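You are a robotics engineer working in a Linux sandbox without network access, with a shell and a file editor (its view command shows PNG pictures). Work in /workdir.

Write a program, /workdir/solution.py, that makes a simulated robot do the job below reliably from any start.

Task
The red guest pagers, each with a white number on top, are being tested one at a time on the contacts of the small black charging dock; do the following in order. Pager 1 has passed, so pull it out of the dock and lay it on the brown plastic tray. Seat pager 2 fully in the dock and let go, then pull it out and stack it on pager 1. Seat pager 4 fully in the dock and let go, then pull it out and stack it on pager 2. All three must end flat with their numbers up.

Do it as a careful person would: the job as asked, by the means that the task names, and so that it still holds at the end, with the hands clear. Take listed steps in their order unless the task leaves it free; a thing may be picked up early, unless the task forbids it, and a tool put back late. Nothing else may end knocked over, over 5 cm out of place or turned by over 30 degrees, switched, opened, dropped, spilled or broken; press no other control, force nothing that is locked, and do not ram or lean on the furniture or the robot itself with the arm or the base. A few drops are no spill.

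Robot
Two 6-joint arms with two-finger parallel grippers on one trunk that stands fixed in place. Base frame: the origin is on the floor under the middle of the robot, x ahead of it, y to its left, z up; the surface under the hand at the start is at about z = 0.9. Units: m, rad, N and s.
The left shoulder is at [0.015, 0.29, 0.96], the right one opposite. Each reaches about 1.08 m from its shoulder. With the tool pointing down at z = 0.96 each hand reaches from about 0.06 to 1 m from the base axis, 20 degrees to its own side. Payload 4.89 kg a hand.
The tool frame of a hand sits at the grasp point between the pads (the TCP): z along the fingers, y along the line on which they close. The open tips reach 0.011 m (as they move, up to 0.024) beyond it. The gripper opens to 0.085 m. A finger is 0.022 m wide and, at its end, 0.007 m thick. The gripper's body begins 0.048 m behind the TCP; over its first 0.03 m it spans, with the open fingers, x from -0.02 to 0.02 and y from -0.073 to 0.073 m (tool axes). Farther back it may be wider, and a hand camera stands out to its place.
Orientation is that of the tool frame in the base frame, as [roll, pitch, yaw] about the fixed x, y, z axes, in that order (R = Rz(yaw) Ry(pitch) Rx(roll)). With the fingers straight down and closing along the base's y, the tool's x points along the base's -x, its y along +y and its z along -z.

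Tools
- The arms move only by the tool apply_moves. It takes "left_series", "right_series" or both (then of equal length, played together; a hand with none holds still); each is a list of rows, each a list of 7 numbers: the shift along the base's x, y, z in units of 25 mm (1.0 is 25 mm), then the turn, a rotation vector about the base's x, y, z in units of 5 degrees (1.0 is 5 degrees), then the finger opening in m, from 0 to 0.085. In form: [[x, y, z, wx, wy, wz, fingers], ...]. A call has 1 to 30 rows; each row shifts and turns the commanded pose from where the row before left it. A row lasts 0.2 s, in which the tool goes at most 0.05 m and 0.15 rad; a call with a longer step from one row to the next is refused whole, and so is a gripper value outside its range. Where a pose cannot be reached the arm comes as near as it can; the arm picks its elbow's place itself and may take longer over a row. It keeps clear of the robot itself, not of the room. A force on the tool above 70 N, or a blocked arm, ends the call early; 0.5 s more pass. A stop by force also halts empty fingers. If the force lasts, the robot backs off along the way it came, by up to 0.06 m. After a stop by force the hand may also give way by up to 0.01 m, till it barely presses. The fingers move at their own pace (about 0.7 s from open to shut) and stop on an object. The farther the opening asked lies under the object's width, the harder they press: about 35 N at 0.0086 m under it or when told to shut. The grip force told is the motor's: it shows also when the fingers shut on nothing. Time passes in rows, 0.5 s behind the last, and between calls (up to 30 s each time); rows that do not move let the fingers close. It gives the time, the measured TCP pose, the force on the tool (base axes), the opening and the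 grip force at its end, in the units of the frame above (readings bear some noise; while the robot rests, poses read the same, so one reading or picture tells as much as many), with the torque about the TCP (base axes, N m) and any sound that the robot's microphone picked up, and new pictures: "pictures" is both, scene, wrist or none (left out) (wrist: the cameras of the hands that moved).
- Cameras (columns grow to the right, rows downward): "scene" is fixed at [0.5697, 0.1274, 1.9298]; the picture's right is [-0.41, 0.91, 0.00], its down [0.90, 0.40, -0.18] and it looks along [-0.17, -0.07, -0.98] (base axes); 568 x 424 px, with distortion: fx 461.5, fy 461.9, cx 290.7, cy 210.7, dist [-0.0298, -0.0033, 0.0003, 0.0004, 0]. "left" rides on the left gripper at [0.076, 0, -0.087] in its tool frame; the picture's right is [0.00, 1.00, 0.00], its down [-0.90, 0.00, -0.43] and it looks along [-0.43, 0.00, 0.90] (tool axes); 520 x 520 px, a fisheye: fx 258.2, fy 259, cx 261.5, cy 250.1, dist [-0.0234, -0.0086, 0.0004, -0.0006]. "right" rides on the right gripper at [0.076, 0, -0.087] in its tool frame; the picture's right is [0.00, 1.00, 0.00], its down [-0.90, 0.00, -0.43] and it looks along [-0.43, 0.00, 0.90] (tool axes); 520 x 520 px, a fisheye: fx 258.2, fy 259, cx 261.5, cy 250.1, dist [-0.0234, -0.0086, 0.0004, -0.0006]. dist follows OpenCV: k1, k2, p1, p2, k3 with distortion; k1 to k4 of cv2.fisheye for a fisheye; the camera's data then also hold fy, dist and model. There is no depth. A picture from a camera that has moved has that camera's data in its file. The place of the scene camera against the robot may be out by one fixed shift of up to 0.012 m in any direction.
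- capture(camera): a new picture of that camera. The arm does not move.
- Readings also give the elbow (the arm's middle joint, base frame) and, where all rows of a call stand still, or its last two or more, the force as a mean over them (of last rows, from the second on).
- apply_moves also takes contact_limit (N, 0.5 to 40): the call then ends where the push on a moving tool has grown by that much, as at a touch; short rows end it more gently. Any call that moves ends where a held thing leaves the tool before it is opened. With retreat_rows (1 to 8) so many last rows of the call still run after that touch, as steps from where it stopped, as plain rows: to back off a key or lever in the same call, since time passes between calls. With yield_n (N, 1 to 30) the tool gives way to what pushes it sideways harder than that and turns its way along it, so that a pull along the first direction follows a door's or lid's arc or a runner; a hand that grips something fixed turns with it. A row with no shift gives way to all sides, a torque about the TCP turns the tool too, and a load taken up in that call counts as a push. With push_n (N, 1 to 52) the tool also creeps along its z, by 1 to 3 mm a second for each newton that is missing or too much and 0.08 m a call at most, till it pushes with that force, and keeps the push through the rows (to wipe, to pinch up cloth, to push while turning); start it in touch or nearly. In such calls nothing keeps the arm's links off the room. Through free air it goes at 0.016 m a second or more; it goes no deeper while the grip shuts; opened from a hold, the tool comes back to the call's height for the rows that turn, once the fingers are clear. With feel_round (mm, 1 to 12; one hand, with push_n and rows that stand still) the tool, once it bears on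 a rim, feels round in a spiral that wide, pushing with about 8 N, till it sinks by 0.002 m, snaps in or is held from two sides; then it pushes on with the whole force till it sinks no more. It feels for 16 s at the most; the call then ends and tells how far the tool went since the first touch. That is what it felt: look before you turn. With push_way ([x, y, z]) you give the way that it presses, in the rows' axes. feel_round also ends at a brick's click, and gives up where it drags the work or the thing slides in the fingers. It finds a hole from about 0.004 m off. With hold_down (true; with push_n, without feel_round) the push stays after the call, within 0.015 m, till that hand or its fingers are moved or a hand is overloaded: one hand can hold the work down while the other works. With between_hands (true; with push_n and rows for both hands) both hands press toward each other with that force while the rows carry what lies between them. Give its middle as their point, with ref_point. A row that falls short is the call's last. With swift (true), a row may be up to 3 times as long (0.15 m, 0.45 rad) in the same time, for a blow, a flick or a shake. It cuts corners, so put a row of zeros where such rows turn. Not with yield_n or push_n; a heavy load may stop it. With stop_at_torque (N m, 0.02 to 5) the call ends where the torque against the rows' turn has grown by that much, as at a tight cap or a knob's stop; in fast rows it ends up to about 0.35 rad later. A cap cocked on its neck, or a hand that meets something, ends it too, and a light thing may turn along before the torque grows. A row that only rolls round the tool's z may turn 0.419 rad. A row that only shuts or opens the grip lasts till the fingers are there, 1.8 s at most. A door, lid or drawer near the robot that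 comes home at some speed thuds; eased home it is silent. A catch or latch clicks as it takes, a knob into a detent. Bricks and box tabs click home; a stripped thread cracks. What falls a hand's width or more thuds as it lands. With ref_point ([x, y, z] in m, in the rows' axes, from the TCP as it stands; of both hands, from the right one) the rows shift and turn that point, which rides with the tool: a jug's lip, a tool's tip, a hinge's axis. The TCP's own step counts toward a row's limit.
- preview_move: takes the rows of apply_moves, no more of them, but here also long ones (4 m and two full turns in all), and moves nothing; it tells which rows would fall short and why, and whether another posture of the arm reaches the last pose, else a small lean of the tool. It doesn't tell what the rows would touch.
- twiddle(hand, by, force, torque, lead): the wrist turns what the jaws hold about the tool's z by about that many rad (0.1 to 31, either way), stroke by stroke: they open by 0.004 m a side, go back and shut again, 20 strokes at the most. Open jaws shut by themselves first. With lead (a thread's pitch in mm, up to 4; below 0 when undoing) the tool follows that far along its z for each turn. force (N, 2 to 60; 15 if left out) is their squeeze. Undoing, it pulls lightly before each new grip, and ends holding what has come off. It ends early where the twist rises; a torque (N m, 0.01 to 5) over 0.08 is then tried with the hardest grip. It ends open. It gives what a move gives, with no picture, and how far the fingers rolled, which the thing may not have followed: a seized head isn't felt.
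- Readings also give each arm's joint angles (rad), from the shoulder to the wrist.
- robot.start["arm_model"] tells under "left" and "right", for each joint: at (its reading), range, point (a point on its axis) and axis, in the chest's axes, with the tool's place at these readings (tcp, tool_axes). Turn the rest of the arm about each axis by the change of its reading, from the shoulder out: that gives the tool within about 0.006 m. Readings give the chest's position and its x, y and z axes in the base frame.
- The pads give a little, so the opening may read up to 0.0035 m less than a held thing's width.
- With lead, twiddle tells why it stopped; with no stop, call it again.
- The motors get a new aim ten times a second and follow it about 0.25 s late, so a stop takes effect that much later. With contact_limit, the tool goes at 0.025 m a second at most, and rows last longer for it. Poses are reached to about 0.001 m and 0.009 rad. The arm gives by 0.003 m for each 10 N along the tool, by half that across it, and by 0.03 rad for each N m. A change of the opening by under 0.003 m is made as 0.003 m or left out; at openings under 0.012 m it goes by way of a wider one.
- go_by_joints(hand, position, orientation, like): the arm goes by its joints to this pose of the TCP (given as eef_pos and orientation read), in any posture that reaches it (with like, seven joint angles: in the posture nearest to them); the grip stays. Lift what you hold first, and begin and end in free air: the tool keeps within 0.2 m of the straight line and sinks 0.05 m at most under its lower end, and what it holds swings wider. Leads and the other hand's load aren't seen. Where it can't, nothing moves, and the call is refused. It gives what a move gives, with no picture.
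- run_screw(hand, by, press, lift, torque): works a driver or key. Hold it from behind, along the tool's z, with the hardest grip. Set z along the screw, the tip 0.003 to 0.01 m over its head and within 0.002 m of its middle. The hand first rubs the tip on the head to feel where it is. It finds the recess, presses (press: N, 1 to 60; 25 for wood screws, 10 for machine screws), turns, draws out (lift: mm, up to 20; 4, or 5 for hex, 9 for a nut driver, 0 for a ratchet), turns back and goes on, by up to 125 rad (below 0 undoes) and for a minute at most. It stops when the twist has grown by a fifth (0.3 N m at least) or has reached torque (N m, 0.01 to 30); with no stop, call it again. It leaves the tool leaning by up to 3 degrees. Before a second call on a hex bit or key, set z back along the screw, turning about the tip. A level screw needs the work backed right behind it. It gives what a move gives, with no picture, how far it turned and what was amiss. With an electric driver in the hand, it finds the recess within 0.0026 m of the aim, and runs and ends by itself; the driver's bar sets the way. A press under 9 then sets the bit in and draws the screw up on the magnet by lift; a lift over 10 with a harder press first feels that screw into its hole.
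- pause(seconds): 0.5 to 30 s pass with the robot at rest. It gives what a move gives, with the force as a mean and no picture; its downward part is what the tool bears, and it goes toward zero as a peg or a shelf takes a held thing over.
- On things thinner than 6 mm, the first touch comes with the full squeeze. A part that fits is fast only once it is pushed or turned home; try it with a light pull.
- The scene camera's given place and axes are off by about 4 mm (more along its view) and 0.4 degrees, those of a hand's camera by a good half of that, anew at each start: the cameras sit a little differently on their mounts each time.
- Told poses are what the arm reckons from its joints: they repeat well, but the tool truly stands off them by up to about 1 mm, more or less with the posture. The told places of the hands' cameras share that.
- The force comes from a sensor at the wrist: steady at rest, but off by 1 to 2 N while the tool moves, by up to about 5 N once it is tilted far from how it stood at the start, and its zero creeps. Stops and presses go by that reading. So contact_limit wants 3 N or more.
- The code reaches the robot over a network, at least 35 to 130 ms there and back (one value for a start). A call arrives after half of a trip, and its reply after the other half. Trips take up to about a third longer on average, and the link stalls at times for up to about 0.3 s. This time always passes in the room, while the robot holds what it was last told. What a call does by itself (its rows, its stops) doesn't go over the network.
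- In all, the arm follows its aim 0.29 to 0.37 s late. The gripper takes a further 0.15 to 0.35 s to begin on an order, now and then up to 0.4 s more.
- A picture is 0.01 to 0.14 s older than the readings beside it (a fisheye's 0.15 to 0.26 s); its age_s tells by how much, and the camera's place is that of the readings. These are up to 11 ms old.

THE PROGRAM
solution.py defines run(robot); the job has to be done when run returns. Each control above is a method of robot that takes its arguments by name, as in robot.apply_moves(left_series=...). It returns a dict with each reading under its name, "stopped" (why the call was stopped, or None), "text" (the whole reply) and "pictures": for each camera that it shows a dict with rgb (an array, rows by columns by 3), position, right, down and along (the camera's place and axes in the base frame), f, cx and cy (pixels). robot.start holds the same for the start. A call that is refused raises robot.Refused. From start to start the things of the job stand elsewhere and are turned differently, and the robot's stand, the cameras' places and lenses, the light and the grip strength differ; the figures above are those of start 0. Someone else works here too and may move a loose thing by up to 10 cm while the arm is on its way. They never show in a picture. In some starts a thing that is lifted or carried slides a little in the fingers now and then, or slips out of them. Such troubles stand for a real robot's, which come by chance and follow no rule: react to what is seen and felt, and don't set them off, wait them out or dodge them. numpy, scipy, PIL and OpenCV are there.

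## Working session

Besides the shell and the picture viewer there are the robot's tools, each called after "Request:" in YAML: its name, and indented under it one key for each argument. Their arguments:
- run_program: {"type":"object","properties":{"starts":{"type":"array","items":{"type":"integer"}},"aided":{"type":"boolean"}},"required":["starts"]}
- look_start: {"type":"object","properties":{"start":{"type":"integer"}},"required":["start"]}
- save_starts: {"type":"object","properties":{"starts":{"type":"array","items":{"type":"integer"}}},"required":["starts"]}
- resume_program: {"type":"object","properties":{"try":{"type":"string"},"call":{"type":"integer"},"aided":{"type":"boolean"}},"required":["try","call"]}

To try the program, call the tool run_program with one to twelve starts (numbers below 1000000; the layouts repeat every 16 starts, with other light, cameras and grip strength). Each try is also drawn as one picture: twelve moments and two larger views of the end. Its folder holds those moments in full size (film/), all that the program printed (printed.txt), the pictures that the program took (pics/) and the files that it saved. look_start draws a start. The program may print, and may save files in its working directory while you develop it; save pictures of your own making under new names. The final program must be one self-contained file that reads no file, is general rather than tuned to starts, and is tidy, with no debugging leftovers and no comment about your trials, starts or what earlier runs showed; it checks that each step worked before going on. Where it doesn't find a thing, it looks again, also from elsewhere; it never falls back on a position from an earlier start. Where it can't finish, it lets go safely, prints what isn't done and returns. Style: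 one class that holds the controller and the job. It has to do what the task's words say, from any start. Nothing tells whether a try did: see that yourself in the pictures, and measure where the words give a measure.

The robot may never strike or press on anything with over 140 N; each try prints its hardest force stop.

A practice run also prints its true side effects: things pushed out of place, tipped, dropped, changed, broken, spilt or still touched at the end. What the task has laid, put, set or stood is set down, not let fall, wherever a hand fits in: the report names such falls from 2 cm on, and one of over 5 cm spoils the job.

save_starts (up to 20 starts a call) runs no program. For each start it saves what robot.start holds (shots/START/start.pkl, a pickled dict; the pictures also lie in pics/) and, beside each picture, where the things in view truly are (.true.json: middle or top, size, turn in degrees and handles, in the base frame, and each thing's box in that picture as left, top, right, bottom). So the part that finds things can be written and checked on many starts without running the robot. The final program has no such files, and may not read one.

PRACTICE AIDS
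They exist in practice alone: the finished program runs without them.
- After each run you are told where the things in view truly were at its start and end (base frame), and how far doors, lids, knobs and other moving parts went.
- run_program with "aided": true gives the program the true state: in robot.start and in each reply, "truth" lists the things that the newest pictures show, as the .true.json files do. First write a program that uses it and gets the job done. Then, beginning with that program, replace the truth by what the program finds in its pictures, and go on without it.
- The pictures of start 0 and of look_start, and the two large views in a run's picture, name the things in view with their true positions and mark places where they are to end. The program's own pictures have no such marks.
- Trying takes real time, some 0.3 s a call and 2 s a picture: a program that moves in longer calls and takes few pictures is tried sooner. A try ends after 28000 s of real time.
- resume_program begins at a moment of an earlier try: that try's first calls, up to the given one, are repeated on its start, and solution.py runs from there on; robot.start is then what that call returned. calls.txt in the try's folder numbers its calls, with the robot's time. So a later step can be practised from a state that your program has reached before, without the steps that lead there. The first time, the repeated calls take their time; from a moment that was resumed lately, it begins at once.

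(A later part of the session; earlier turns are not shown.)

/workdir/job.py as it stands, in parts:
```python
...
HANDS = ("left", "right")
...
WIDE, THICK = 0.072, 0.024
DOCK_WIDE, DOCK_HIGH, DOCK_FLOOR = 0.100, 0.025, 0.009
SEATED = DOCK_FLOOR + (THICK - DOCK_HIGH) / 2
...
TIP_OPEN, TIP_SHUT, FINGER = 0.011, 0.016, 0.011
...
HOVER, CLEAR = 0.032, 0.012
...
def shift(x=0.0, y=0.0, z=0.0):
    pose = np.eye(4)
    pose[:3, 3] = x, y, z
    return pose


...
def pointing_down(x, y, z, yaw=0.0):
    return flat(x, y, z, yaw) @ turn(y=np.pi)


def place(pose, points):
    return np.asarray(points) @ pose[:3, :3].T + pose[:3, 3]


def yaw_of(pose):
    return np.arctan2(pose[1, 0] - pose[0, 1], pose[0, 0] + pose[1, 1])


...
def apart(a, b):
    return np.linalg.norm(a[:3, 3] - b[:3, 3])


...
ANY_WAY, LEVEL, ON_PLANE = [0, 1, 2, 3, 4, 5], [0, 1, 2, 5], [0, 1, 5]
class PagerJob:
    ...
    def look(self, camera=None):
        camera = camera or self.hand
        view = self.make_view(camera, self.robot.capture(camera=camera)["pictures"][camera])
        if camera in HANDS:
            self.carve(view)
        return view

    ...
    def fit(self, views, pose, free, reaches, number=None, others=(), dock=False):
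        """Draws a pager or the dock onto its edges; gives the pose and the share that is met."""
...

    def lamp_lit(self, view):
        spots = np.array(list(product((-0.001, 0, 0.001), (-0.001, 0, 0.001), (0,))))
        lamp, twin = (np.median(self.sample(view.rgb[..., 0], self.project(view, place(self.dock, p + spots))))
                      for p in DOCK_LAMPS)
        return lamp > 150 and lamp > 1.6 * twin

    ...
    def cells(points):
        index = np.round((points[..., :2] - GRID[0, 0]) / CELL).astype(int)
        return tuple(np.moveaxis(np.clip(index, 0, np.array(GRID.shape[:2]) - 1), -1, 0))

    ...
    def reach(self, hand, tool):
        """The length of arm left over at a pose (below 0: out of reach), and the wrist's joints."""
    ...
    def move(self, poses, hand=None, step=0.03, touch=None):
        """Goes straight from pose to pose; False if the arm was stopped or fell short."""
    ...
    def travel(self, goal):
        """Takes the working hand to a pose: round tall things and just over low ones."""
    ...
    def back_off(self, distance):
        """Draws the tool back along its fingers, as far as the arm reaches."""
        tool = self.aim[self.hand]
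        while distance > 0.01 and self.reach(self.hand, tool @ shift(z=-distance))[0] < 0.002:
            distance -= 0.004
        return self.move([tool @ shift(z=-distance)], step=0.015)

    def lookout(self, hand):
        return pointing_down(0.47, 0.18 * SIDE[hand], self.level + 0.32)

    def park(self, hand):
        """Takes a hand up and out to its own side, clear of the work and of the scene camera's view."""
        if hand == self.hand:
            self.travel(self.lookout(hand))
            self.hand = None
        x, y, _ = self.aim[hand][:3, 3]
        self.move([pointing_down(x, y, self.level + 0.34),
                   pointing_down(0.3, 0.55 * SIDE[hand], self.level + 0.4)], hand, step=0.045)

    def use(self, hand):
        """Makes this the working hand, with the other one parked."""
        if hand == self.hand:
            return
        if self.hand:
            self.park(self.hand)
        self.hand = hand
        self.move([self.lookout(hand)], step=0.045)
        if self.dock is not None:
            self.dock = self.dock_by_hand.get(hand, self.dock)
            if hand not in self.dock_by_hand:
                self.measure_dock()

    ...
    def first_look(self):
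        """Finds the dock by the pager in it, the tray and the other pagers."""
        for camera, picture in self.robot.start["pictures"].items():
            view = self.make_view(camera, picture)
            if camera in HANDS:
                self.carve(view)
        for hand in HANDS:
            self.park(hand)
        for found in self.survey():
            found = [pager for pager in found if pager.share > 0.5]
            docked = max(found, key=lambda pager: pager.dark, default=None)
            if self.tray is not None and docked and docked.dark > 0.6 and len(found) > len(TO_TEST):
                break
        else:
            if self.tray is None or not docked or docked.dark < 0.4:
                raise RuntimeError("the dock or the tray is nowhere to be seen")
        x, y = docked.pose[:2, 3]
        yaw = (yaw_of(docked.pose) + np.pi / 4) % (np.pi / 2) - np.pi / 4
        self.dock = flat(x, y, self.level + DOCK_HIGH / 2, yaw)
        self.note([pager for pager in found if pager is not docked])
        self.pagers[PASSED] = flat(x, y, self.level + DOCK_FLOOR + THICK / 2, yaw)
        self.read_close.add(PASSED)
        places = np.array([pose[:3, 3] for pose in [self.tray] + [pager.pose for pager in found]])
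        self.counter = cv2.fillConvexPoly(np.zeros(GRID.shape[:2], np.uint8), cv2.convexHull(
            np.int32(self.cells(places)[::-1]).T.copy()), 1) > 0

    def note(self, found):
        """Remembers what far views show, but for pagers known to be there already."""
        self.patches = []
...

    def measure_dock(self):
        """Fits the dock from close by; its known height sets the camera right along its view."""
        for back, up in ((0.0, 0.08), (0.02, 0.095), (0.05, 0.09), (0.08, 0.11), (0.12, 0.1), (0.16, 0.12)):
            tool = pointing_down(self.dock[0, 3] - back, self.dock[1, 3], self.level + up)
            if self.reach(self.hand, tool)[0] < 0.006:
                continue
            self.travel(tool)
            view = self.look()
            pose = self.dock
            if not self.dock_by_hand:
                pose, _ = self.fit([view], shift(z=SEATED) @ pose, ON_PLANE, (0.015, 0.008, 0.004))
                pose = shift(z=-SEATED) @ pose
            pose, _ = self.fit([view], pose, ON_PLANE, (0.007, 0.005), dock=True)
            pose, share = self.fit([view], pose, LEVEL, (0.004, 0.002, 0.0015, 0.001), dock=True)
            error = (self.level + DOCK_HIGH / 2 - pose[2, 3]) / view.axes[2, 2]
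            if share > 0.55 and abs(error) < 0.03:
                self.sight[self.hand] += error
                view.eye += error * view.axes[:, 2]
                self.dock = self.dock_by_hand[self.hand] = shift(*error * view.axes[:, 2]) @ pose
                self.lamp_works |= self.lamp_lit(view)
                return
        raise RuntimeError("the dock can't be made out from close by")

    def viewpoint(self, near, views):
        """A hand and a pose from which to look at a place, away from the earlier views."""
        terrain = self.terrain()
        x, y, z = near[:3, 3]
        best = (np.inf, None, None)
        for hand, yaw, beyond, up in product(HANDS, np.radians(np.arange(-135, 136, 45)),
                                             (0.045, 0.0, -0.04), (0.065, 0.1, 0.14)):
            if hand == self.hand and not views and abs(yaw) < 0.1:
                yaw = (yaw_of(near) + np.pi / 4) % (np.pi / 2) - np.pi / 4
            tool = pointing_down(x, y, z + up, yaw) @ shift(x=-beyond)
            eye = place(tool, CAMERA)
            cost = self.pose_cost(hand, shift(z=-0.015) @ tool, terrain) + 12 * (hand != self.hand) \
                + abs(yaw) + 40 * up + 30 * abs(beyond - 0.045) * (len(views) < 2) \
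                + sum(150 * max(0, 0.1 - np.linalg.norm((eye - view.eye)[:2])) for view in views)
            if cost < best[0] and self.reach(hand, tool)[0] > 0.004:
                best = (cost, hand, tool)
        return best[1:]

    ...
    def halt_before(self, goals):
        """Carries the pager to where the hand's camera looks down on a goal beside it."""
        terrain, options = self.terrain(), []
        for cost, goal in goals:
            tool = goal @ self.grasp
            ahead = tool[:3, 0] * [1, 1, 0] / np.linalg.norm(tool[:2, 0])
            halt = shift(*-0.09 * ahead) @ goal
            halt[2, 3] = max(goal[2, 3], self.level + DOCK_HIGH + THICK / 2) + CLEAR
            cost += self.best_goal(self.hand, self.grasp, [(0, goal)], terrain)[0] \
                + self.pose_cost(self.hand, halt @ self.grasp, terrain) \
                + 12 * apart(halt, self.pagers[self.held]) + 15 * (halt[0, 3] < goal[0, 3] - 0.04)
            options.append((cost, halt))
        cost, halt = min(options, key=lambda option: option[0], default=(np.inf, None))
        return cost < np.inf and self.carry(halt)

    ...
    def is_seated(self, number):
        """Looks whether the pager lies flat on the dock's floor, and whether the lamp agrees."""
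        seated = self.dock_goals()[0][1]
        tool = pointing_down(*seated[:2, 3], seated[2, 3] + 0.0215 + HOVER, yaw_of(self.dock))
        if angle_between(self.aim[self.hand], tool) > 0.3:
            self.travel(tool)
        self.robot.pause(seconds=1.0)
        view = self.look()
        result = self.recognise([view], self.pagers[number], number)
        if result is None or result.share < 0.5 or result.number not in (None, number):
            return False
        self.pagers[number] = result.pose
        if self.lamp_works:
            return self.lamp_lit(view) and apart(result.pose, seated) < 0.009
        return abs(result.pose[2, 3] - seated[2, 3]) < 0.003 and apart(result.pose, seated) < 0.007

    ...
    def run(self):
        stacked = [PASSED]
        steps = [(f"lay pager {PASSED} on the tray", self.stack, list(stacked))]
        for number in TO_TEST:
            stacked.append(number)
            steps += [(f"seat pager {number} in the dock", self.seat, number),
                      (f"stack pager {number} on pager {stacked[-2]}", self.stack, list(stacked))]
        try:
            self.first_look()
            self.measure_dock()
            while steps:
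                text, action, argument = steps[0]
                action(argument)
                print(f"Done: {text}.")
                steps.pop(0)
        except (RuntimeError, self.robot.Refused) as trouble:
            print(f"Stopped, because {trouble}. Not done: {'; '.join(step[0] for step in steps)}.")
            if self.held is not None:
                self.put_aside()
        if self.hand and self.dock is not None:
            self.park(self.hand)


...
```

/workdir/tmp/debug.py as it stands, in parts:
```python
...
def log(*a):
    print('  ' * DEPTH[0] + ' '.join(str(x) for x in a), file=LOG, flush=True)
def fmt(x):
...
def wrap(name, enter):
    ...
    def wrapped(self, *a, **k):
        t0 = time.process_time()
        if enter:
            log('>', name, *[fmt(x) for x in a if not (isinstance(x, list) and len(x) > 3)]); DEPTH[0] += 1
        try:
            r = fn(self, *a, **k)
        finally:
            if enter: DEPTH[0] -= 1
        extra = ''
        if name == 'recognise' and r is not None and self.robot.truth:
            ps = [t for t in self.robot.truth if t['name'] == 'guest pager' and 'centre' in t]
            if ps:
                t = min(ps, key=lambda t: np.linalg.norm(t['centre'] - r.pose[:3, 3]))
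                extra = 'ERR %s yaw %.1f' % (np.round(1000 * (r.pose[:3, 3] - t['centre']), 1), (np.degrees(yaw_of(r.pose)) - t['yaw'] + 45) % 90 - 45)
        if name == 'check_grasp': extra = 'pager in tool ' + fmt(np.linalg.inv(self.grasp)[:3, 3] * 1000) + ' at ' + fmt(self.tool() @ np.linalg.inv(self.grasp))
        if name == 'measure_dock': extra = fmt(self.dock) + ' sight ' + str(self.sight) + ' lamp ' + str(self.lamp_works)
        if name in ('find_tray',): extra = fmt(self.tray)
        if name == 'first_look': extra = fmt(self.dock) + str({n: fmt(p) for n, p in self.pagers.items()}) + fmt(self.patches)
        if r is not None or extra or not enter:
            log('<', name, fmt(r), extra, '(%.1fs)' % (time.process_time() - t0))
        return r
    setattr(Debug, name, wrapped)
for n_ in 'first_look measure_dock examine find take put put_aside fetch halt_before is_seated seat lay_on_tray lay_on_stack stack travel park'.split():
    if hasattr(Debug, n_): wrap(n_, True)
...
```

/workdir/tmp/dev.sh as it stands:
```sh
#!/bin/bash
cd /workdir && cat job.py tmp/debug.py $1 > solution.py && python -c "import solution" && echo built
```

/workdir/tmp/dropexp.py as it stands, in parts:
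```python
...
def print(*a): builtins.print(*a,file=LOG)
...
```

View /workdir/runs/009_start9/film.png

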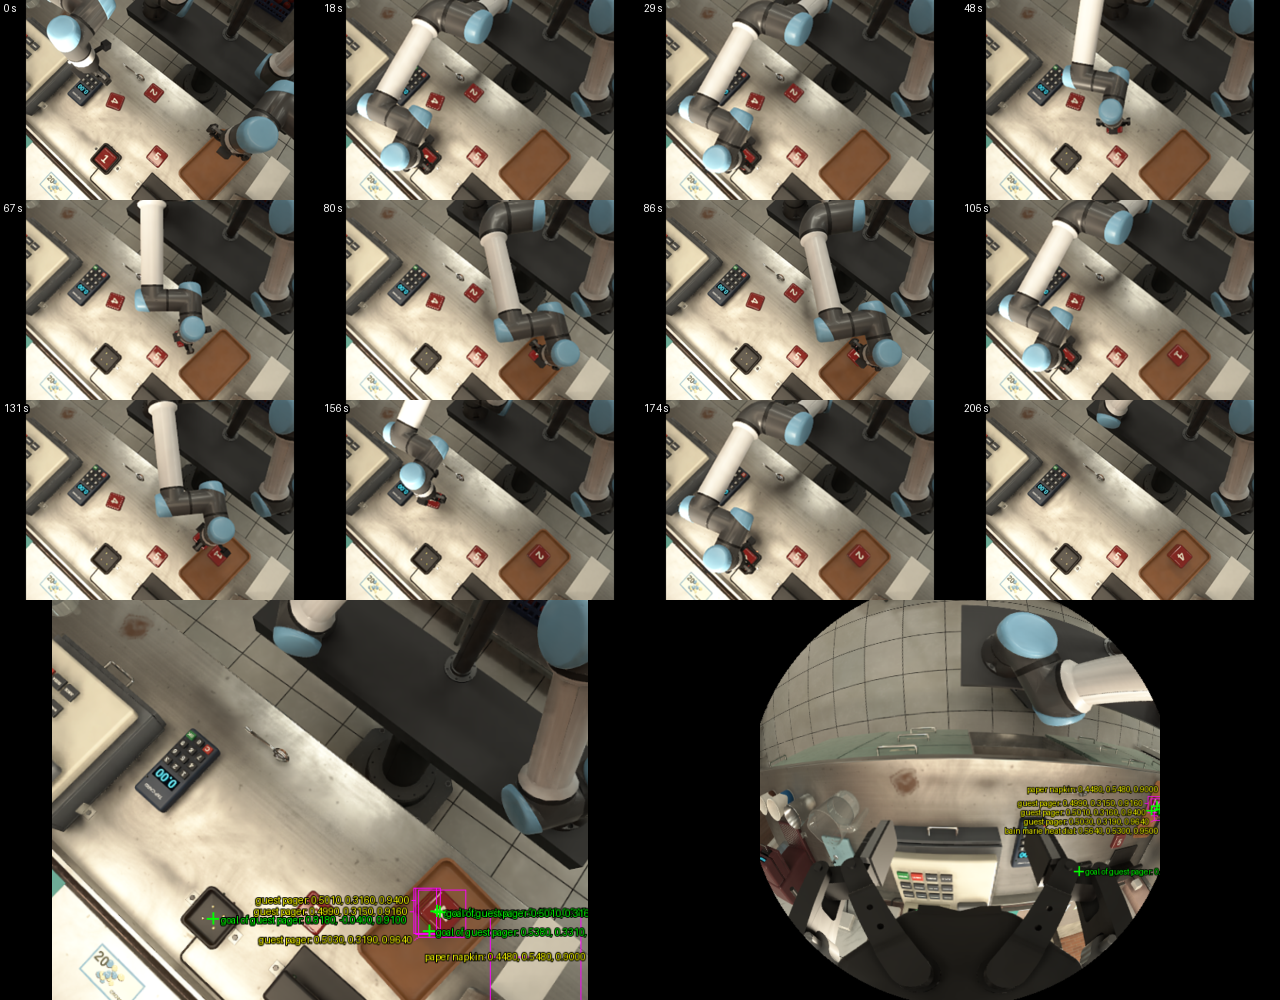

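```bash
cd /workdir && cp job.py tmp/job_v1.py && python - <<'EOF'
s=open('job.py').read()
def rep(a,b,n=1):
    global s
    assert s.count(a)==n,(s.count(a),a)
    s=s.replace(a,b)
rep("""        if hand == self.hand:
            self.travel(self.lookout(hand))
            self.hand = None
""","""        if hand == self.hand:
            if self.dock is not None:
                self.travel(self.lookout(hand))
            self.hand = None
""")
rep("""        if hand == self.hand:
            return
        if self.hand:
            self.park(self.hand)
        self.hand = hand
        self.move([self.lookout(hand)], step=0.045)
        if self.dock is not None:
            self.dock = self.dock_by_hand.get(hand, self.dock)
            if hand not in self.dock_by_hand:
                self.measure_dock()
""","""        if hand != self.hand:
            if self.hand:
                self.park(self.hand)
            self.hand = hand
            self.move([self.lookout(hand)], step=0.045)
        if self.dock is not None:
            if hand not in self.dock_by_hand:
                self.dock_by_hand[hand] = self.measure_dock()
            self.dock = self.dock_by_hand[hand]
""")
a=s.index("    def measure_dock(self):"); b=s.index("    def viewpoint(")
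s=s[:a]+'''    def measure_dock(self):
        """The dock's pose from close by; its known height sets the camera right along its view."""
        first = not self.dock_by_hand
        for back, up in ((0.0, 0.085), (0.02, 0.1), (0.05, 0.09), (0.08, 0.11), (0.12, 0.1), (0.16, 0.12)):
            tool = pointing_down(self.dock[0, 3] - back, self.dock[1, 3], self.level + up)
            if self.reach(self.hand, tool)[0] < 0.006:
                continue
            self.travel(tool)
            view, pose = self.look(), self.dock
            if first:
                pose, _ = self.fit([view], shift(z=SEATED) @ pose, LEVEL, (0.02, 0.012, 0.007, 0.004))
                pose = shift(z=-SEATED) @ pose
            pose, share = self.fit([view], pose, LEVEL, (.006, .004, .002, .0015, .001), dock=True)
            if share > 0.7 and apart(pose, self.dock) < 0.05:
                if first:
                    self.lamp_works = self.lamp_lit(view, pose)
                    self.feel_level(pose)
                self.sight[self.hand] = (self.level + DOCK_HIGH / 2 - pose[2, 3]) / view.axes[2, 2]
                return shift(*self.sight[self.hand] * view.axes[:, 2]) @ pose
        if first:
            raise RuntimeError("the dock can't be made out from close by")
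        return self.dock

    def feel_level(self, dock):
        """Lowers the open fingertips onto the dock's rim to check the counter's height."""
        tool = pointing_down(*dock[:2, 3], dock[2, 3] + DOCK_HIGH / 2 + TIP_OPEN, yaw_of(dock))
        self.move([shift(z=HOVER) @ tool])
        self.move([shift(z=-0.01) @ tool], step=0.004, touch=4)
        rise = self.tool()[2, 3] - TIP_OPEN - DOCK_HIGH - self.level
        if abs(self.tool()[2, 3] - tool[2, 3]) < 0.008 and abs(rise) > 0.002:
            self.level += rise
            for pose in [self.tray, *self.pagers.values(), *self.patches]:
                pose[2, 3] += rise
        self.back_off(0.04)

'''+s[b:]
rep("""    def lamp_lit(self, view):
""","""    def lamp_lit(self, view, dock):
""")
rep("place(self.dock, p + spots)","place(dock, p + spots)")
rep("return self.lamp_lit(view) and","return self.lamp_lit(view, self.dock) and")
rep("""            halt[2, 3] = max(goal[2, 3], self.level + DOCK_HIGH + THICK / 2) + CLEAR
""","""            halt[2, 3] = self.level + DOCK_HIGH + CLEAR + THICK / 2
""")
rep("""            self.first_look()
            self.measure_dock()
""","""            self.first_look()
""")
rep("""            np.int32(self.cells(places)[::-1]).T.copy()), 1) > 0
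""","""            np.int32(self.cells(places)[::-1]).T.copy()), 1) > 0
        over_dock = pointing_down(x, y, self.level + 0.085)
        self.use(max(HANDS, key=lambda hand: min(self.reach(hand, over_dock)[0], 0.02) + 0.005 * (hand == self.hand)))
""")
rep("except (RuntimeError, self.robot.Refused) as trouble:","except Exception as trouble:")
rep("""        if self.hand and self.dock is not None:
            self.park""","""        if self.hand:
            self.park""")
open('job.py','w').write(s)
s=open('tmp/debug.py').read()
rep("first_look measure_dock examine","first_look measure_dock feel_level examine")
rep("if name == 'measure_dock': extra = fmt(self.dock) + ' sight ' + str(self.sight) + ' lamp ' + str(self.lamp_works)","if name == 'measure_dock': extra = 'sight %.4f lamp %s level %.4f' % (self.sight[self.hand], self.lamp_works, self.level)")
rep("""        try:
            r = fn(self, *a, **k)
        finally:""","""        try:
            r = fn(self, *a, **k)
        except Exception:
            if name in ('first_look', 'seat', 'stack'): log(traceback.format_exc())
            raise
        finally:""")
open('tmp/debug.py','w').write(s)
EOF
cat > tmp/sum.py <<'EOF'
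# summary of runs: python tmp/sum.py 010
import sys,glob,re
for run in sorted(glob.glob(f'runs/{sys.argv[1]}_start*'),key=lambda r:int(r.split('start')[1])):
    L=open(run+'/log.txt').read().split('\n'); P=open(run+'/printed.txt').read()
    c=lambda k:sum(k in l for l in L)
    errs=[max(abs(float(x)) for x in re.search(r'ERR \[(.*?)\]',l).group(1).split()) for l in L if 'ERR' in l]
    hands=''.join(l.split('park ')[1][0] for l in L if '> park' in l)[2:]
    odd=[l.strip()[:110]+' '+l.split('STOP')[1][-60:] for l in L if 'STOP' in l and 'changed by as much' not in l and 'left the tool' not in l]
    md=[l.strip()[15:95] for l in L if '< measure_dock' in l]
    print(run[5:],'done',P.count('Done'),'slips',P.count('slipped'),'takes',c('> take'),'takeF',c('< take False'),'putF',c('< put False'),'aside',c('> put_aside'),'exF',c('< examine False'),'cgF',c('check_grasp False'),'seatF',c('is_seated False'),'travF',c('travel False'),'parks',hands,'maxerr %.1f'%max(errs or [0]),P.strip().split('\n')[-1])
    if len(sys.argv)>2:
        for x in md: print('    ',x)
    for x in odd: print('    !',x)
EOF
tmp/dev.sh
```

```text
built
```

Request:
run_program:
  starts: [0,2,4,5,6,7,8,15]
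  aided: true

```text
start 0: the program ran to its end; ended at 157 s after 105 calls; force stops 0; side effects: none; picture: runs/010_start0/film.png
truly, at the start (base frame, m): guest pager middle [0.768, -0.04, 0.921], turned 90.0 degrees; order tray top [0.408, 0.272, 0.903], turned -101.0 degrees; guest pager middle [0.415, -0.052, 0.912], turned -128.0 degrees; pager dock top [0.768, -0.04, 0.91], turned -90.0 degrees; guest pager middle [0.597, -0.151, 0.912], turned 99.0 degrees; reader one key middle [0.58, -0.303, 0.936], slid to -0.0 (shut 0.0, open 0.004); reader four key middle [0.554, -0.303, 0.936], slid to -0.0 (shut 0.0, open 0.004); reader two key middle [0.58, -0.33, 0.936], slid to -0.0 (shut 0.0, open 0.004); reader five key middle [0.554, -0.33, 0.936], slid to -0.0 (shut 0.0, open 0.004); reader seven key middle [0.528, -0.303, 0.936], slid to -0.0 (shut 0.0, open 0.004); reader three key middle [0.58, -0.357, 0.936], slid to -0.0 (shut 0.0, open 0.004); reader eight key middle [0.528, -0.33, 0.936], slid to -0.0 (shut 0.0, open 0.004); reader six key middle [0.554, -0.357, 0.936], slid to -0.0 (shut 0.0, open 0.004); reader nine key middle [0.528, -0.357, 0.936], slid to -0.0 (shut 0.0, open 0.004); reader clear key middle [0.502, -0.303, 0.936], slid to -0.0 (shut 0.0, open 0.004); reader zero key middle [0.502, -0.33, 0.936], slid to -0.0 (shut 0.0, open 0.004)
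truly, at the end (base frame, m): guest pager middle [0.402, 0.271, 0.916], turned 78.0 degrees; order tray top [0.408, 0.272, 0.903], turned -101.0 degrees; guest pager middle [0.401, 0.271, 0.94], turned -102.0 degrees; pager dock top [0.768, -0.04, 0.91], turned -90.0 degrees; guest pager middle [0.399, 0.271, 0.964], turned 78.0 degrees; bain marie heat dial middle [0.513, 0.53, 0.95], turned to 270.0 degrees (shut 270.0, open 0.0); paper napkin middle [0.398, 0.548, 0.9], its own corners [[0.498, 0.5, 0.9], [0.498, 0.5, 0.901], [0.298, 0.5, 0.9], [0.298, 0.5, 0.9]], 51% lying open; juice key middle [0.612, -0.588, 1.024], slid to -0.0 (shut 0.0, open 0.004); soda key middle [0.612, -0.63, 1.024], slid to -0.0 (shut 0.0, open 0.004); pan lid middle [0.687, 0.567, 1.13], turned -90.0 degrees; clear key middle [0.612, -0.672, 1.024], slid to -0.0 (shut 0.0, open 0.004); cash key middle [0.612, -0.714, 1.024], slid to -0.0 (shut 0.0, open 0.004)
truly, parts that move: reader one key slides from 0 (shut) to 4 (open) mm: -0 at the start, -0 to -0 on the way, -0 at the end; reader four key slides from 0 (shut) to 4 (open) mm: -0 at the start, -0 to -0 on the way, -0 at the end; reader two key slides from 0 (shut) to 4 (open) mm: -0 at the start, -0 to -0 on the way, -0 at the end; reader five key slides from 0 (shut) to 4 (open) mm: -0 at the start, -0 to -0 on the way, -0 at the end; reader seven key slides from 0 (shut) to 4 (open) mm: -0 at the start, -0 to -0 on the way, -0 at the end; reader three key slides from 0 (shut) to 4 (open) mm: -0 at the start, -0 to -0 on the way, -0 at the end; reader eight key slides from 0 (shut) to 4 (open) mm: -0 at the start, -0 to -0 on the way, -0 at the end; reader six key slides from 0 (shut) to 4 (open) mm: -0 at the start, -0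 to -0 on the way, -0 at the end
Done: lay pager 1 on the tray.
Done: seat pager 2 in the dock.
Done: stack pager 2 on pager 1.
Done: seat pager 4 in the dock.
Done: stack pager 4 on pager 2.
time 156.8 calls 105 pics 36

start 2: the program ran to its end; ended at 203 s after 142 calls; force stops 0; side effects: none; picture: runs/010_start2/film.png
truly, at the start (base frame, m): guest pager middle [0.818, -0.09, 0.921], turned 90.0 degrees; order tray top [0.541, 0.24, 0.903], turned 174.0 degrees; guest pager middle [0.519, -0.105, 0.912], turned 126.0 degrees; pager dock top [0.818, -0.09, 0.91], turned -90.0 degrees; guest pager middle [0.615, -0.27, 0.912], turned -80.0 degrees; order tray middle [0.541, 0.24, 0.907], turned 174.0 degrees; guest pager middle [0.67, 0.07, 0.912], turned 90.0 degrees; checker switch middle [0.811, 0.19, 1.025], turned to -26.0 degrees (shut -26.0, open 26.0); reader clear key middle [0.552, -0.353, 0.936], slid to -0.0 (shut 0.0, open 0.004); reader seven key middle [0.578, -0.353, 0.936], slid to -0.0 (shut 0.0, open 0.004); reader zero key middle [0.552, -0.38, 0.936], slid to -0.0 (shut 0.0, open 0.004); reader eight key middle [0.578, -0.38, 0.936], slid to -0.0 (shut 0.0, open 0.004); reader four key middle [0.604, -0.353, 0.936], slid to -0.0 (shut 0.0, open 0.004); teaspoon middle [0.448, -0.27, 0.907], turned 90.0 degrees; reader ok key middle [0.552, -0.407, 0.936], slid to -0.0 (shut 0.0, open 0.004); reader five key middle [0.604, -0.38, 0.936], slid to -0.0 (shut 0.0, open 0.004)
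truly, at the end (base frame, m): guest pager middle [0.526, 0.246, 0.916], turned 82.0 degrees; order tray top [0.541, 0.24, 0.903], turned 174.0 degrees; guest pager middle [0.525, 0.246, 0.94], turned 82.0 degrees; pager dock top [0.818, -0.09, 0.91], turned -90.0 degrees; guest pager middle [0.525, 0.246, 0.964], turned -98.0 degrees; paper napkin middle [0.448, 0.498, 0.9], its own corners [[0.548, 0.45, 0.9], [0.548, 0.45, 0.901], [0.348, 0.45, 0.9], [0.348, 0.45, 0.9]], 51% lying open; bain marie heat dial middle [0.564, 0.48, 0.95], turned to 270.0 degrees (shut 270.0, open 0.0)
truly, parts that move: checker switch turns from -26 (shut) to 26 (open) degrees: -26 at the start, -26 to -26 on the way, -26 at the end; reader clear key slides from 0 (shut) to 4 (open) mm: -0 at the start, -0 to -0 on the way, -0 at the end; reader seven key slides from 0 (shut) to 4 (open) mm: -0 at the start, -0 to -0 on the way, -0 at the end; reader zero key slides from 0 (shut) to 4 (open) mm: -0 at the start, -0 to -0 on the way, -0 at the end; reader eight key slides from 0 (shut) to 4 (open) mm: -0 at the start, -0 to -0 on the way, -0 at the end; reader four key slides from 0 (shut) to 4 (open) mm: -0 at the start, -0 to -0 on the way, -0 at the end; reader ok key slides from 0 (shut) to 4 (open) mm: -0 at the start, -0 to -0 on the way, -0 at the end; reader five key slides from 0 (shut) to 4 (open) mm: -0 at the start, -0 to -0 on the way, -0 at the end
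Done: lay pager 1 on the tray.
Pager 2 slipped out of the fingers.
Done: seat pager 2 in the dock.
Pager 2 slipped out of the fingers.
Done: stack pager 2 on pager 1.
Done: seat pager 4 in the dock.
Pager 4 slipped out of the fingers.
Done: stack pager 4 on pager 2.
time 203.3 calls 142 pics 47

start 4: the program ran to its end; ended at 166 s after 104 calls; force stops 0; side effects: none; picture: runs/010_start4/film.png
truly, at the start (base frame, m): guest pager middle [0.768, -0.04, 0.921], turned 90.0 degrees; order tray top [0.442, 0.237, 0.903], turned 80.0 degrees; guest pager middle [0.403, -0.027, 0.912], turned -44.0 degrees; pager dock top [0.768, -0.04, 0.91], turned -90.0 degrees; guest pager middle [0.591, -0.064, 0.912], turned -124.0 degrees; order tray middle [0.442, 0.237, 0.907], turned 80.0 degrees; guest pager middle [0.62, 0.12, 0.912], turned 90.0 degrees; checker switch middle [0.761, 0.24, 1.025], turned to -26.0 degrees (shut -26.0, open 26.0); bain marie heat dial middle [0.514, 0.53, 0.95], turned to 270.0 degrees (shut 270.0, open 0.0); teaspoon middle [0.398, -0.22, 0.907], turned 90.0 degrees; reader clear key middle [0.502, -0.303, 0.936], slid to -0.0 (shut 0.0, open 0.004); reader seven key middle [0.528, -0.303, 0.936], slid to -0.0 (shut 0.0, open 0.004); reader four key middle [0.554, -0.303, 0.936], slid to -0.0 (shut 0.0, open 0.004); reader zero key middle [0.502, -0.33, 0.936], slid to -0.0 (shut 0.0, open 0.004); reader eight key middle [0.528, -0.33, 0.936], slid to -0.0 (shut 0.0, open 0.004); reader one key middle [0.58, -0.303, 0.936], slid to -0.0 (shut 0.0, open 0.004)
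truly, at the end (base frame, m): guest pager middle [0.445, 0.235, 0.916], turned 80.0 degrees; order tray top [0.442, 0.237, 0.903], turned 80.0 degrees; guest pager middle [0.444, 0.237, 0.94], turned -10.0 degrees; pager dock top [0.768, -0.04, 0.91], turned -90.0 degrees; guest pager middle [0.444, 0.238, 0.964], turned -100.0 degrees; bain marie heat dial middle [0.514, 0.53, 0.95], turned to 270.0 degrees (shut 270.0, open 0.0); paper napkin middle [0.398, 0.548, 0.9], its own corners [[0.498, 0.5, 0.9], [0.498, 0.5, 0.901], [0.298, 0.5, 0.9], [0.298, 0.5, 0.9]], 51% lying open; juice key middle [0.612, -0.588, 1.024], slid to -0.0 (shut 0.0, open 0.004); soda key middle [0.612, -0.63, 1.024], slid to -0.0 (shut 0.0, open 0.004); pan lid middle [0.687, 0.567, 1.13], turned -90.0 degrees; clear key middle [0.612, -0.672, 1.024], slid to -0.0 (shut 0.0, open 0.004); cash key middle [0.612, -0.714, 1.024], slid to -0.0 (shut 0.0, open 0.004)
truly, parts that move: checker switch turns from -26 (shut) to 26 (open) degrees: -26 at the start, -26 to -26 on the way, -26 at the end; bain marie heat dial turns from 270 (shut) to 0 (open) degrees: 270 at the start, 270 to 270 on the way, 270 at the end; reader clear key slides from 0 (shut) to 4 (open) mm: -0 at the start, -0 to -0 on the way, -0 at the end; reader seven key slides from 0 (shut) to 4 (open) mm: -0 at the start, -0 to -0 on the way, -0 at the end; reader four key slides from 0 (shut) to 4 (open) mm: -0 at the start, -0 to -0 on the way, -0 at the end; reader zero key slides from 0 (shut) to 4 (open) mm: -0 at the start, -0 to -0 on the way, -0 at the end; reader eight key slides from 0 (shut) to 4 (open) mm: -0 at the start, -0 to -0 on the way, -0 at the end; reader one key slides from 0 (shut) to 4 (open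) mm: -0 at the start, -0 to -0 on the way, -0 at the end
Done: lay pager 1 on the tray.
Done: seat pager 2 in the dock.
Done: stack pager 2 on pager 1.
Done: seat pager 4 in the dock.
Done: stack pager 4 on pager 2.
time 166.2 calls 104 pics 36

start 5: the program ran to its end; ended at 200 s after 128 calls; force stops 0; side effects: none; picture: runs/010_start5/film.png
truly, at the start (base frame, m): guest pager middle [0.768, -0.04, 0.921], turned 90.0 degrees; order tray top [0.495, 0.295, 0.903], turned 164.0 degrees; guest pager middle [0.355, -0.07, 0.912], turned 69.0 degrees; pager dock top [0.768, -0.04, 0.91], turned -90.0 degrees; guest pager middle [0.511, -0.148, 0.912], turned 45.0 degrees; teaspoon middle [0.398, -0.22, 0.907], turned 90.0 degrees; reader clear key middle [0.502, -0.303, 0.936], slid to -0.0 (shut 0.0, open 0.004); reader seven key middle [0.528, -0.303, 0.936], slid to -0.0 (shut 0.0, open 0.004); checker switch middle [0.761, 0.24, 1.025], turned to -26.0 degrees (shut -26.0, open 26.0); reader four key middle [0.554, -0.303, 0.936], slid to -0.0 (shut 0.0, open 0.004); reader zero key middle [0.502, -0.33, 0.936], slid to -0.0 (shut 0.0, open 0.004); order tray middle [0.495, 0.295, 0.907], turned 164.0 degrees; reader eight key middle [0.528, -0.33, 0.936], slid to -0.0 (shut 0.0, open 0.004); reader one key middle [0.58, -0.303, 0.936], slid to -0.0 (shut 0.0, open 0.004); reader five key middle [0.554, -0.33, 0.936], slid to -0.0 (shut 0.0, open 0.004); reader ok key middle [0.502, -0.357, 0.936], slid to -0.0 (shut 0.0, open 0.004)
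truly, at the end (base frame, m): guest pager middle [0.491, 0.297, 0.916], turned 74.0 degrees; order tray top [0.495, 0.295, 0.903], turned 164.0 degrees; guest pager middle [0.49, 0.3, 0.94], turned 74.0 degrees; pager dock top [0.768, -0.04, 0.91], turned -90.0 degrees; guest pager middle [0.489, 0.3, 0.964], turned 74.0 degrees; bain marie heat dial middle [0.514, 0.53, 0.95], turned to 270.0 degrees (shut 270.0, open 0.0); paper napkin middle [0.398, 0.548, 0.9], its own corners [[0.498, 0.5, 0.9], [0.498, 0.5, 0.901], [0.298, 0.5, 0.9], [0.298, 0.5, 0.9]], 51% lying open; juice key middle [0.612, -0.588, 1.024], slid to -0.0 (shut 0.0, open 0.004); soda key middle [0.612, -0.63, 1.024], slid to -0.0 (shut 0.0, open 0.004); pan lid middle [0.687, 0.567, 1.13], turned -90.0 degrees; clear key middle [0.612, -0.672, 1.024], slid to -0.0 (shut 0.0, open 0.004); cash key middle [0.612, -0.714, 1.024], slid to -0.0 (shut 0.0, open 0.004)
truly, parts that move: reader clear key slides from 0 (shut) to 4 (open) mm: -0 at the start, -0 to -0 on the way, -0 at the end; reader seven key slides from 0 (shut) to 4 (open) mm: -0 at the start, -0 to -0 on the way, -0 at the end; checker switch turns from -26 (shut) to 26 (open) degrees: -26 at the start, -26 to -26 on the way, -26 at the end; reader four key slides from 0 (shut) to 4 (open) mm: -0 at the start, -0 to -0 on the way, -0 at the end; reader zero key slides from 0 (shut) to 4 (open) mm: -0 at the start, -0 to -0 on the way, -0 at the end; reader eight key slides from 0 (shut) to 4 (open) mm: -0 at the start, -0 to -0 on the way, -0 at the end; reader one key slides from 0 (shut) to 4 (open) mm: -0 at the start, -0 to -0 on the way, -0 at the end; reader five key slides from 0 (shut) to 4 (open) mm: -0 at the start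, -0 to -0 on the way, -0 at the end
Done: lay pager 1 on the tray.
Done: seat pager 2 in the dock.
Pager 2 slipped out of the fingers.
Done: stack pager 2 on pager 1.
Done: seat pager 4 in the dock.
Pager 4 slipped out of the fingers.
Done: stack pager 4 on pager 2.
time 199.6 calls 128 pics 43

start 6: the program ran to its end; ended at 255 s after 169 calls; force stops 0; side effects: none; picture: runs/010_start6/film.png
truly, at the start (base frame, m): guest pager middle [0.818, 0.01, 0.921], turned 90.0 degrees; order tray top [0.443, 0.292, 0.903], turned 103.0 degrees; guest pager middle [0.61, -0.036, 0.912], turned 17.0 degrees; pager dock top [0.818, 0.01, 0.91], turned -90.0 degrees; guest pager middle [0.654, -0.169, 0.912], turned -26.0 degrees; reader clear key middle [0.552, -0.253, 0.936], slid to -0.0 (shut 0.0, open 0.004); reader seven key middle [0.578, -0.253, 0.936], slid to -0.0 (shut 0.0, open 0.004); reader zero key middle [0.552, -0.28, 0.936], slid to -0.0 (shut 0.0, open 0.004); reader eight key middle [0.578, -0.28, 0.936], slid to -0.0 (shut 0.0, open 0.004); reader four key middle [0.604, -0.253, 0.936], slid to -0.0 (shut 0.0, open 0.004); reader ok key middle [0.552, -0.307, 0.936], slid to -0.0 (shut 0.0, open 0.004); reader five key middle [0.604, -0.28, 0.936], slid to -0.0 (shut 0.0, open 0.004); reader nine key middle [0.578, -0.307, 0.936], slid to -0.0 (shut 0.0, open 0.004); reader one key middle [0.63, -0.253, 0.936], slid to -0.0 (shut 0.0, open 0.004); reader six key middle [0.604, -0.307, 0.936], slid to -0.0 (shut 0.0, open 0.004); reader two key middle [0.63, -0.28, 0.936], slid to -0.0 (shut 0.0, open 0.004)
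truly, at the end (base frame, m): guest pager middle [0.439, 0.29, 0.916], turned 104.0 degrees; order tray top [0.443, 0.292, 0.903], turned 103.0 degrees; guest pager middle [0.439, 0.29, 0.94], turned 14.0 degrees; pager dock top [0.818, 0.01, 0.91], turned -90.0 degrees; guest pager middle [0.439, 0.289, 0.964], turned 13.0 degrees; paper napkin middle [0.448, 0.598, 0.9], its own corners [[0.548, 0.55, 0.9], [0.548, 0.55, 0.901], [0.348, 0.55, 0.9], [0.348, 0.55, 0.9]], 51% lying open; bain marie heat dial middle [0.564, 0.58, 0.95], turned to 270.0 degrees (shut 270.0, open 0.0)
truly, parts that move: reader clear key slides from 0 (shut) to 4 (open) mm: -0 at the start, -0 to -0 on the way, -0 at the end; reader seven key slides from 0 (shut) to 4 (open) mm: -0 at the start, -0 to -0 on the way, -0 at the end; reader zero key slides from 0 (shut) to 4 (open) mm: -0 at the start, -0 to -0 on the way, -0 at the end; reader eight key slides from 0 (shut) to 4 (open) mm: -0 at the start, -0 to -0 on the way, -0 at the end; reader four key slides from 0 (shut) to 4 (open) mm: -0 at the start, -0 to -0 on the way, -0 at the end; reader ok key slides from 0 (shut) to 4 (open) mm: -0 at the start, -0 to -0 on the way, -0 at the end; reader five key slides from 0 (shut) to 4 (open) mm: -0 at the start, -0 to -0 on the way, -0 at the end; reader nine key slides from 0 (shut) to 4 (open) mm: -0 at the start, -0 to -0 on the way, -0 at the end
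Pager 1 slipped out of the fingers.
Done: lay pager 1 on the tray.
Done: seat pager 2 in the dock.
Pager 2 slipped out of the fingers.
Done: stack pager 2 on pager 1.
Done: seat pager 4 in the dock.
Pager 4 slipped out of the fingers.
Pager 4 slipped out of the fingers.
Pager 4 slipped out of the fingers.
Done: stack pager 4 on pager 2.
time 255.4 calls 169 pics 54

start 7: the program ran to its end; ended at 393 s after 247 calls; force stops 0; side effects: none; picture: runs/010_start7/film.png
truly, at the start (base frame, m): guest pager middle [0.768, -0.04, 0.921], turned 90.0 degrees; order tray top [0.422, 0.217, 0.903], turned -59.0 degrees; guest pager middle [0.484, -0.072, 0.912], turned -80.0 degrees; pager dock top [0.768, -0.04, 0.91], turned -90.0 degrees; guest pager middle [0.585, -0.133, 0.912], turned -11.0 degrees; reader four key middle [0.554, -0.303, 0.936], slid to -0.0 (shut 0.0, open 0.004); reader one key middle [0.58, -0.303, 0.936], slid to -0.0 (shut 0.0, open 0.004); reader seven key middle [0.528, -0.303, 0.936], slid to -0.0 (shut 0.0, open 0.004); reader five key middle [0.554, -0.33, 0.936], slid to -0.0 (shut 0.0, open 0.004); reader two key middle [0.58, -0.33, 0.936], slid to -0.0 (shut 0.0, open 0.004); reader eight key middle [0.528, -0.33, 0.936], slid to -0.0 (shut 0.0, open 0.004); reader clear key middle [0.502, -0.303, 0.936], slid to -0.0 (shut 0.0, open 0.004); reader six key middle [0.554, -0.357, 0.936], slid to -0.0 (shut 0.0, open 0.004); reader three key middle [0.58, -0.357, 0.936], slid to -0.0 (shut 0.0, open 0.004); reader zero key middle [0.502, -0.33, 0.936], slid to -0.0 (shut 0.0, open 0.004); reader nine key middle [0.528, -0.357, 0.936], slid to -0.0 (shut 0.0, open 0.004)
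truly, at the end (base frame, m): guest pager middle [0.431, 0.23, 0.916], turned 31.0 degrees; order tray top [0.422, 0.217, 0.903], turned -59.0 degrees; guest pager middle [0.381, 0.19, 0.929], turned -59.0 degrees; pager dock top [0.768, -0.04, 0.91], turned -90.0 degrees; guest pager middle [0.562, -0.028, 0.912], turned 0.0 degrees; bain marie heat dial middle [0.514, 0.53, 0.95], turned to 270.0 degrees (shut 270.0, open 0.0); paper napkin middle [0.398, 0.548, 0.9], its own corners [[0.498, 0.5, 0.9], [0.498, 0.5, 0.901], [0.298, 0.5, 0.9], [0.298, 0.5, 0.9]], 51% lying open; juice key middle [0.612, -0.588, 1.024], slid to -0.0 (shut 0.0, open 0.004); soda key middle [0.612, -0.63, 1.024], slid to -0.0 (shut 0.0, open 0.004); pan lid middle [0.687, 0.567, 1.13], turned -90.0 degrees; clear key middle [0.612, -0.672, 1.024], slid to -0.0 (shut 0.0, open 0.004); cash key middle [0.612, -0.714, 1.024], slid to -0.0 (shut 0.0, open 0.004)
truly, parts that move: reader four key slides from 0 (shut) to 4 (open) mm: -0 at the start, -0 to -0 on the way, -0 at the end; reader one key slides from 0 (shut) to 4 (open) mm: -0 at the start, -0 to -0 on the way, -0 at the end; reader seven key slides from 0 (shut) to 4 (open) mm: -0 at the start, -0 to -0 on the way, -0 at the end; reader five key slides from 0 (shut) to 4 (open) mm: -0 at the start, -0 to -0 on the way, -0 at the end; reader two key slides from 0 (shut) to 4 (open) mm: -0 at the start, -0 to -0 on the way, -0 at the end; reader eight key slides from 0 (shut) to 4 (open) mm: -0 at the start, -0 to -0 on the way, -0 at the end; reader clear key slides from 0 (shut) to 4 (open) mm: -0 at the start, -0 to -0 on the way, -0 at the end; reader six key slides from 0 (shut) to 4 (open) mm: -0 at the start, -0 to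 -0 on the way, -0 at the end
Pager 1 slipped out of the fingers.
Done: lay pager 1 on the tray.
Done: seat pager 2 in the dock.
Done: stack pager 2 on pager 1.
Done: seat pager 4 in the dock.
Pager 4 slipped out of the fingers.
Stopped, because pager 4 doesn't stay in its place on the tray. Not done: stack pager 4 on pager 2.
time 392.6 calls 247 pics 98

start 8: the program ran to its end; ended at 182 s after 110 calls; force stops 0; side effects: none; picture: runs/010_start8/film.png
truly, at the start (base frame, m): guest pager middle [0.768, 0.01, 0.921], turned 90.0 degrees; order tray top [0.487, 0.391, 0.903], turned -171.0 degrees; guest pager middle [0.505, 0.089, 0.912], turned 49.0 degrees; pager dock top [0.768, 0.01, 0.91], turned -90.0 degrees; guest pager middle [0.574, -0.094, 0.912], turned 55.0 degrees; teaspoon middle [0.398, -0.17, 0.907], turned 90.0 degrees; reader clear key middle [0.502, -0.253, 0.936], slid to -0.0 (shut 0.0, open 0.004); reader seven key middle [0.528, -0.253, 0.936], slid to -0.0 (shut 0.0, open 0.004); reader four key middle [0.554, -0.253, 0.936], slid to -0.0 (shut 0.0, open 0.004); reader zero key middle [0.502, -0.28, 0.936], slid to -0.0 (shut 0.0, open 0.004); reader eight key middle [0.528, -0.28, 0.936], slid to -0.0 (shut 0.0, open 0.004); reader one key middle [0.58, -0.253, 0.936], slid to -0.0 (shut 0.0, open 0.004); reader five key middle [0.554, -0.28, 0.936], slid to -0.0 (shut 0.0, open 0.004); reader ok key middle [0.502, -0.307, 0.936], slid to -0.0 (shut 0.0, open 0.004); reader two key middle [0.58, -0.28, 0.936], slid to -0.0 (shut 0.0, open 0.004); reader nine key middle [0.528, -0.307, 0.936], slid to -0.0 (shut 0.0, open 0.004)
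truly, at the end (base frame, m): guest pager middle [0.434, 0.363, 0.916], turned 100.0 degrees; order tray top [0.487, 0.391, 0.903], turned -171.0 degrees; guest pager middle [0.438, 0.364, 0.94], turned 100.0 degrees; pager dock top [0.768, 0.01, 0.91], turned -90.0 degrees; guest pager middle [0.437, 0.362, 0.964], turned 100.0 degrees; bain marie heat dial middle [0.514, 0.58, 0.95], turned to 270.0 degrees (shut 270.0, open 0.0); paper napkin middle [0.398, 0.598, 0.9], its own corners [[0.498, 0.55, 0.9], [0.498, 0.55, 0.901], [0.298, 0.55, 0.9], [0.298, 0.55, 0.9]], 51% lying open; juice key middle [0.612, -0.538, 1.024], slid to -0.0 (shut 0.0, open 0.004); soda key middle [0.612, -0.58, 1.024], slid to -0.0 (shut 0.0, open 0.004); clear key middle [0.612, -0.622, 1.024], slid to -0.0 (shut 0.0, open 0.004); cash key middle [0.612, -0.664, 1.024], slid to -0.0 (shut 0.0, open 0.004); pan lid middle [0.687, 0.617, 1.13], turned -90.0 degrees
truly, parts that move: reader clear key slides from 0 (shut) to 4 (open) mm: -0 at the start, -0 to -0 on the way, -0 at the end; reader seven key slides from 0 (shut) to 4 (open) mm: -0 at the start, -0 to -0 on the way, -0 at the end; reader four key slides from 0 (shut) to 4 (open) mm: -0 at the start, -0 to -0 on the way, -0 at the end; reader zero key slides from 0 (shut) to 4 (open) mm: -0 at the start, -0 to -0 on the way, -0 at the end; reader eight key slides from 0 (shut) to 4 (open) mm: -0 at the start, -0 to -0 on the way, -0 at the end; reader one key slides from 0 (shut) to 4 (open) mm: -0 at the start, -0 to -0 on the way, -0 at the end; reader five key slides from 0 (shut) to 4 (open) mm: -0 at the start, -0 to -0 on the way, -0 at the end; reader ok key slides from 0 (shut) to 4 (open) mm: -0 at the start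, -0 to -0 on the way, -0 at the end
Done: lay pager 1 on the tray.
Done: seat pager 2 in the dock.
Done: stack pager 2 on pager 1.
Done: seat pager 4 in the dock.
Done: stack pager 4 on pager 2.
time 181.9 calls 110 pics 37

start 15: the program ran to its end; ended at 197 s after 112 calls; force stops 0; side effects: none; picture: runs/010_start15/film.png
truly, at the start (base frame, m): guest pager middle [0.768, 0.01, 0.921], turned 90.0 degrees; order tray top [0.446, 0.385, 0.903], turned -174.0 degrees; guest pager middle [0.499, 0.058, 0.912], turned 172.0 degrees; pager dock top [0.768, 0.01, 0.91], turned -90.0 degrees; guest pager middle [0.523, -0.149, 0.912], turned 138.0 degrees; checker switch middle [0.761, 0.29, 1.025], turned to -26.0 degrees (shut -26.0, open 26.0); pan lid middle [0.687, 0.617, 1.13], turned -90.0 degrees; food pan middle [0.687, 0.617, 1.063], turned -90.0 degrees; order tray middle [0.446, 0.385, 0.907], turned -174.0 degrees; teaspoon middle [0.398, -0.17, 0.907], turned 90.0 degrees; bain marie heat dial middle [0.514, 0.58, 0.95], turned to 270.0 degrees (shut 270.0, open 0.0); guest pager middle [0.62, 0.17, 0.912], turned 90.0 degrees; reader clear key middle [0.502, -0.253, 0.936], slid to -0.0 (shut 0.0, open 0.004); reader seven key middle [0.528, -0.253, 0.936], slid to -0.0 (shut 0.0, open 0.004); reader zero key middle [0.502, -0.28, 0.936], slid to -0.0 (shut 0.0, open 0.004); reader four key middle [0.554, -0.253, 0.936], slid to -0.0 (shut 0.0, open 0.004)
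truly, at the end (base frame, m): guest pager middle [0.405, 0.379, 0.916], turned 96.0 degrees; order tray top [0.446, 0.385, 0.903], turned -174.0 degrees; guest pager middle [0.404, 0.383, 0.94], turned -174.0 degrees; pager dock top [0.768, 0.01, 0.91], turned -90.0 degrees; guest pager middle [0.402, 0.383, 0.964], turned -174.0 degrees; bain marie heat dial middle [0.514, 0.58, 0.95], turned to 270.0 degrees (shut 270.0, open 0.0); paper napkin middle [0.398, 0.598, 0.9], its own corners [[0.498, 0.55, 0.9], [0.498, 0.55, 0.901], [0.298, 0.55, 0.9], [0.298, 0.55, 0.9]], 51% lying open; juice key middle [0.612, -0.538, 1.024], slid to -0.0 (shut 0.0, open 0.004); soda key middle [0.612, -0.58, 1.024], slid to -0.0 (shut 0.0, open 0.004); clear key middle [0.612, -0.622, 1.024], slid to -0.0 (shut 0.0, open 0.004); cash key middle [0.612, -0.664, 1.024], slid to -0.0 (shut 0.0, open 0.004); pan lid middle [0.687, 0.617, 1.13], turned -90.0 degrees
truly, parts that move: checker switch turns from -26 (shut) to 26 (open) degrees: -26 at the start, -26 to -26 on the way, -26 at the end; bain marie heat dial turns from 270 (shut) to 0 (open) degrees: 270 at the start, 270 to 270 on the way, 270 at the end; reader clear key slides from 0 (shut) to 4 (open) mm: -0 at the start, -0 to -0 on the way, -0 at the end; reader seven key slides from 0 (shut) to 4 (open) mm: -0 at the start, -0 to -0 on the way, -0 at the end; reader zero key slides from 0 (shut) to 4 (open) mm: -0 at the start, -0 to -0 on the way, -0 at the end; reader four key slides from 0 (shut) to 4 (open) mm: -0 at the start, -0 to -0 on the way, -0 at the end; reader eight key slides from 0 (shut) to 4 (open) mm: -0 at the start, -0 to -0 on the way, -0 at the end; reader ok key slides from 0 (shut) to 4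 (open) mm: -0 at the start, -0 to -0 on the way, -0 at the end
Done: lay pager 1 on the tray.
Done: seat pager 2 in the dock.
Done: stack pager 2 on pager 1.
Done: seat pager 4 in the dock.
Done: stack pager 4 on pager 2.
time 197.2 calls 112 pics 38
```

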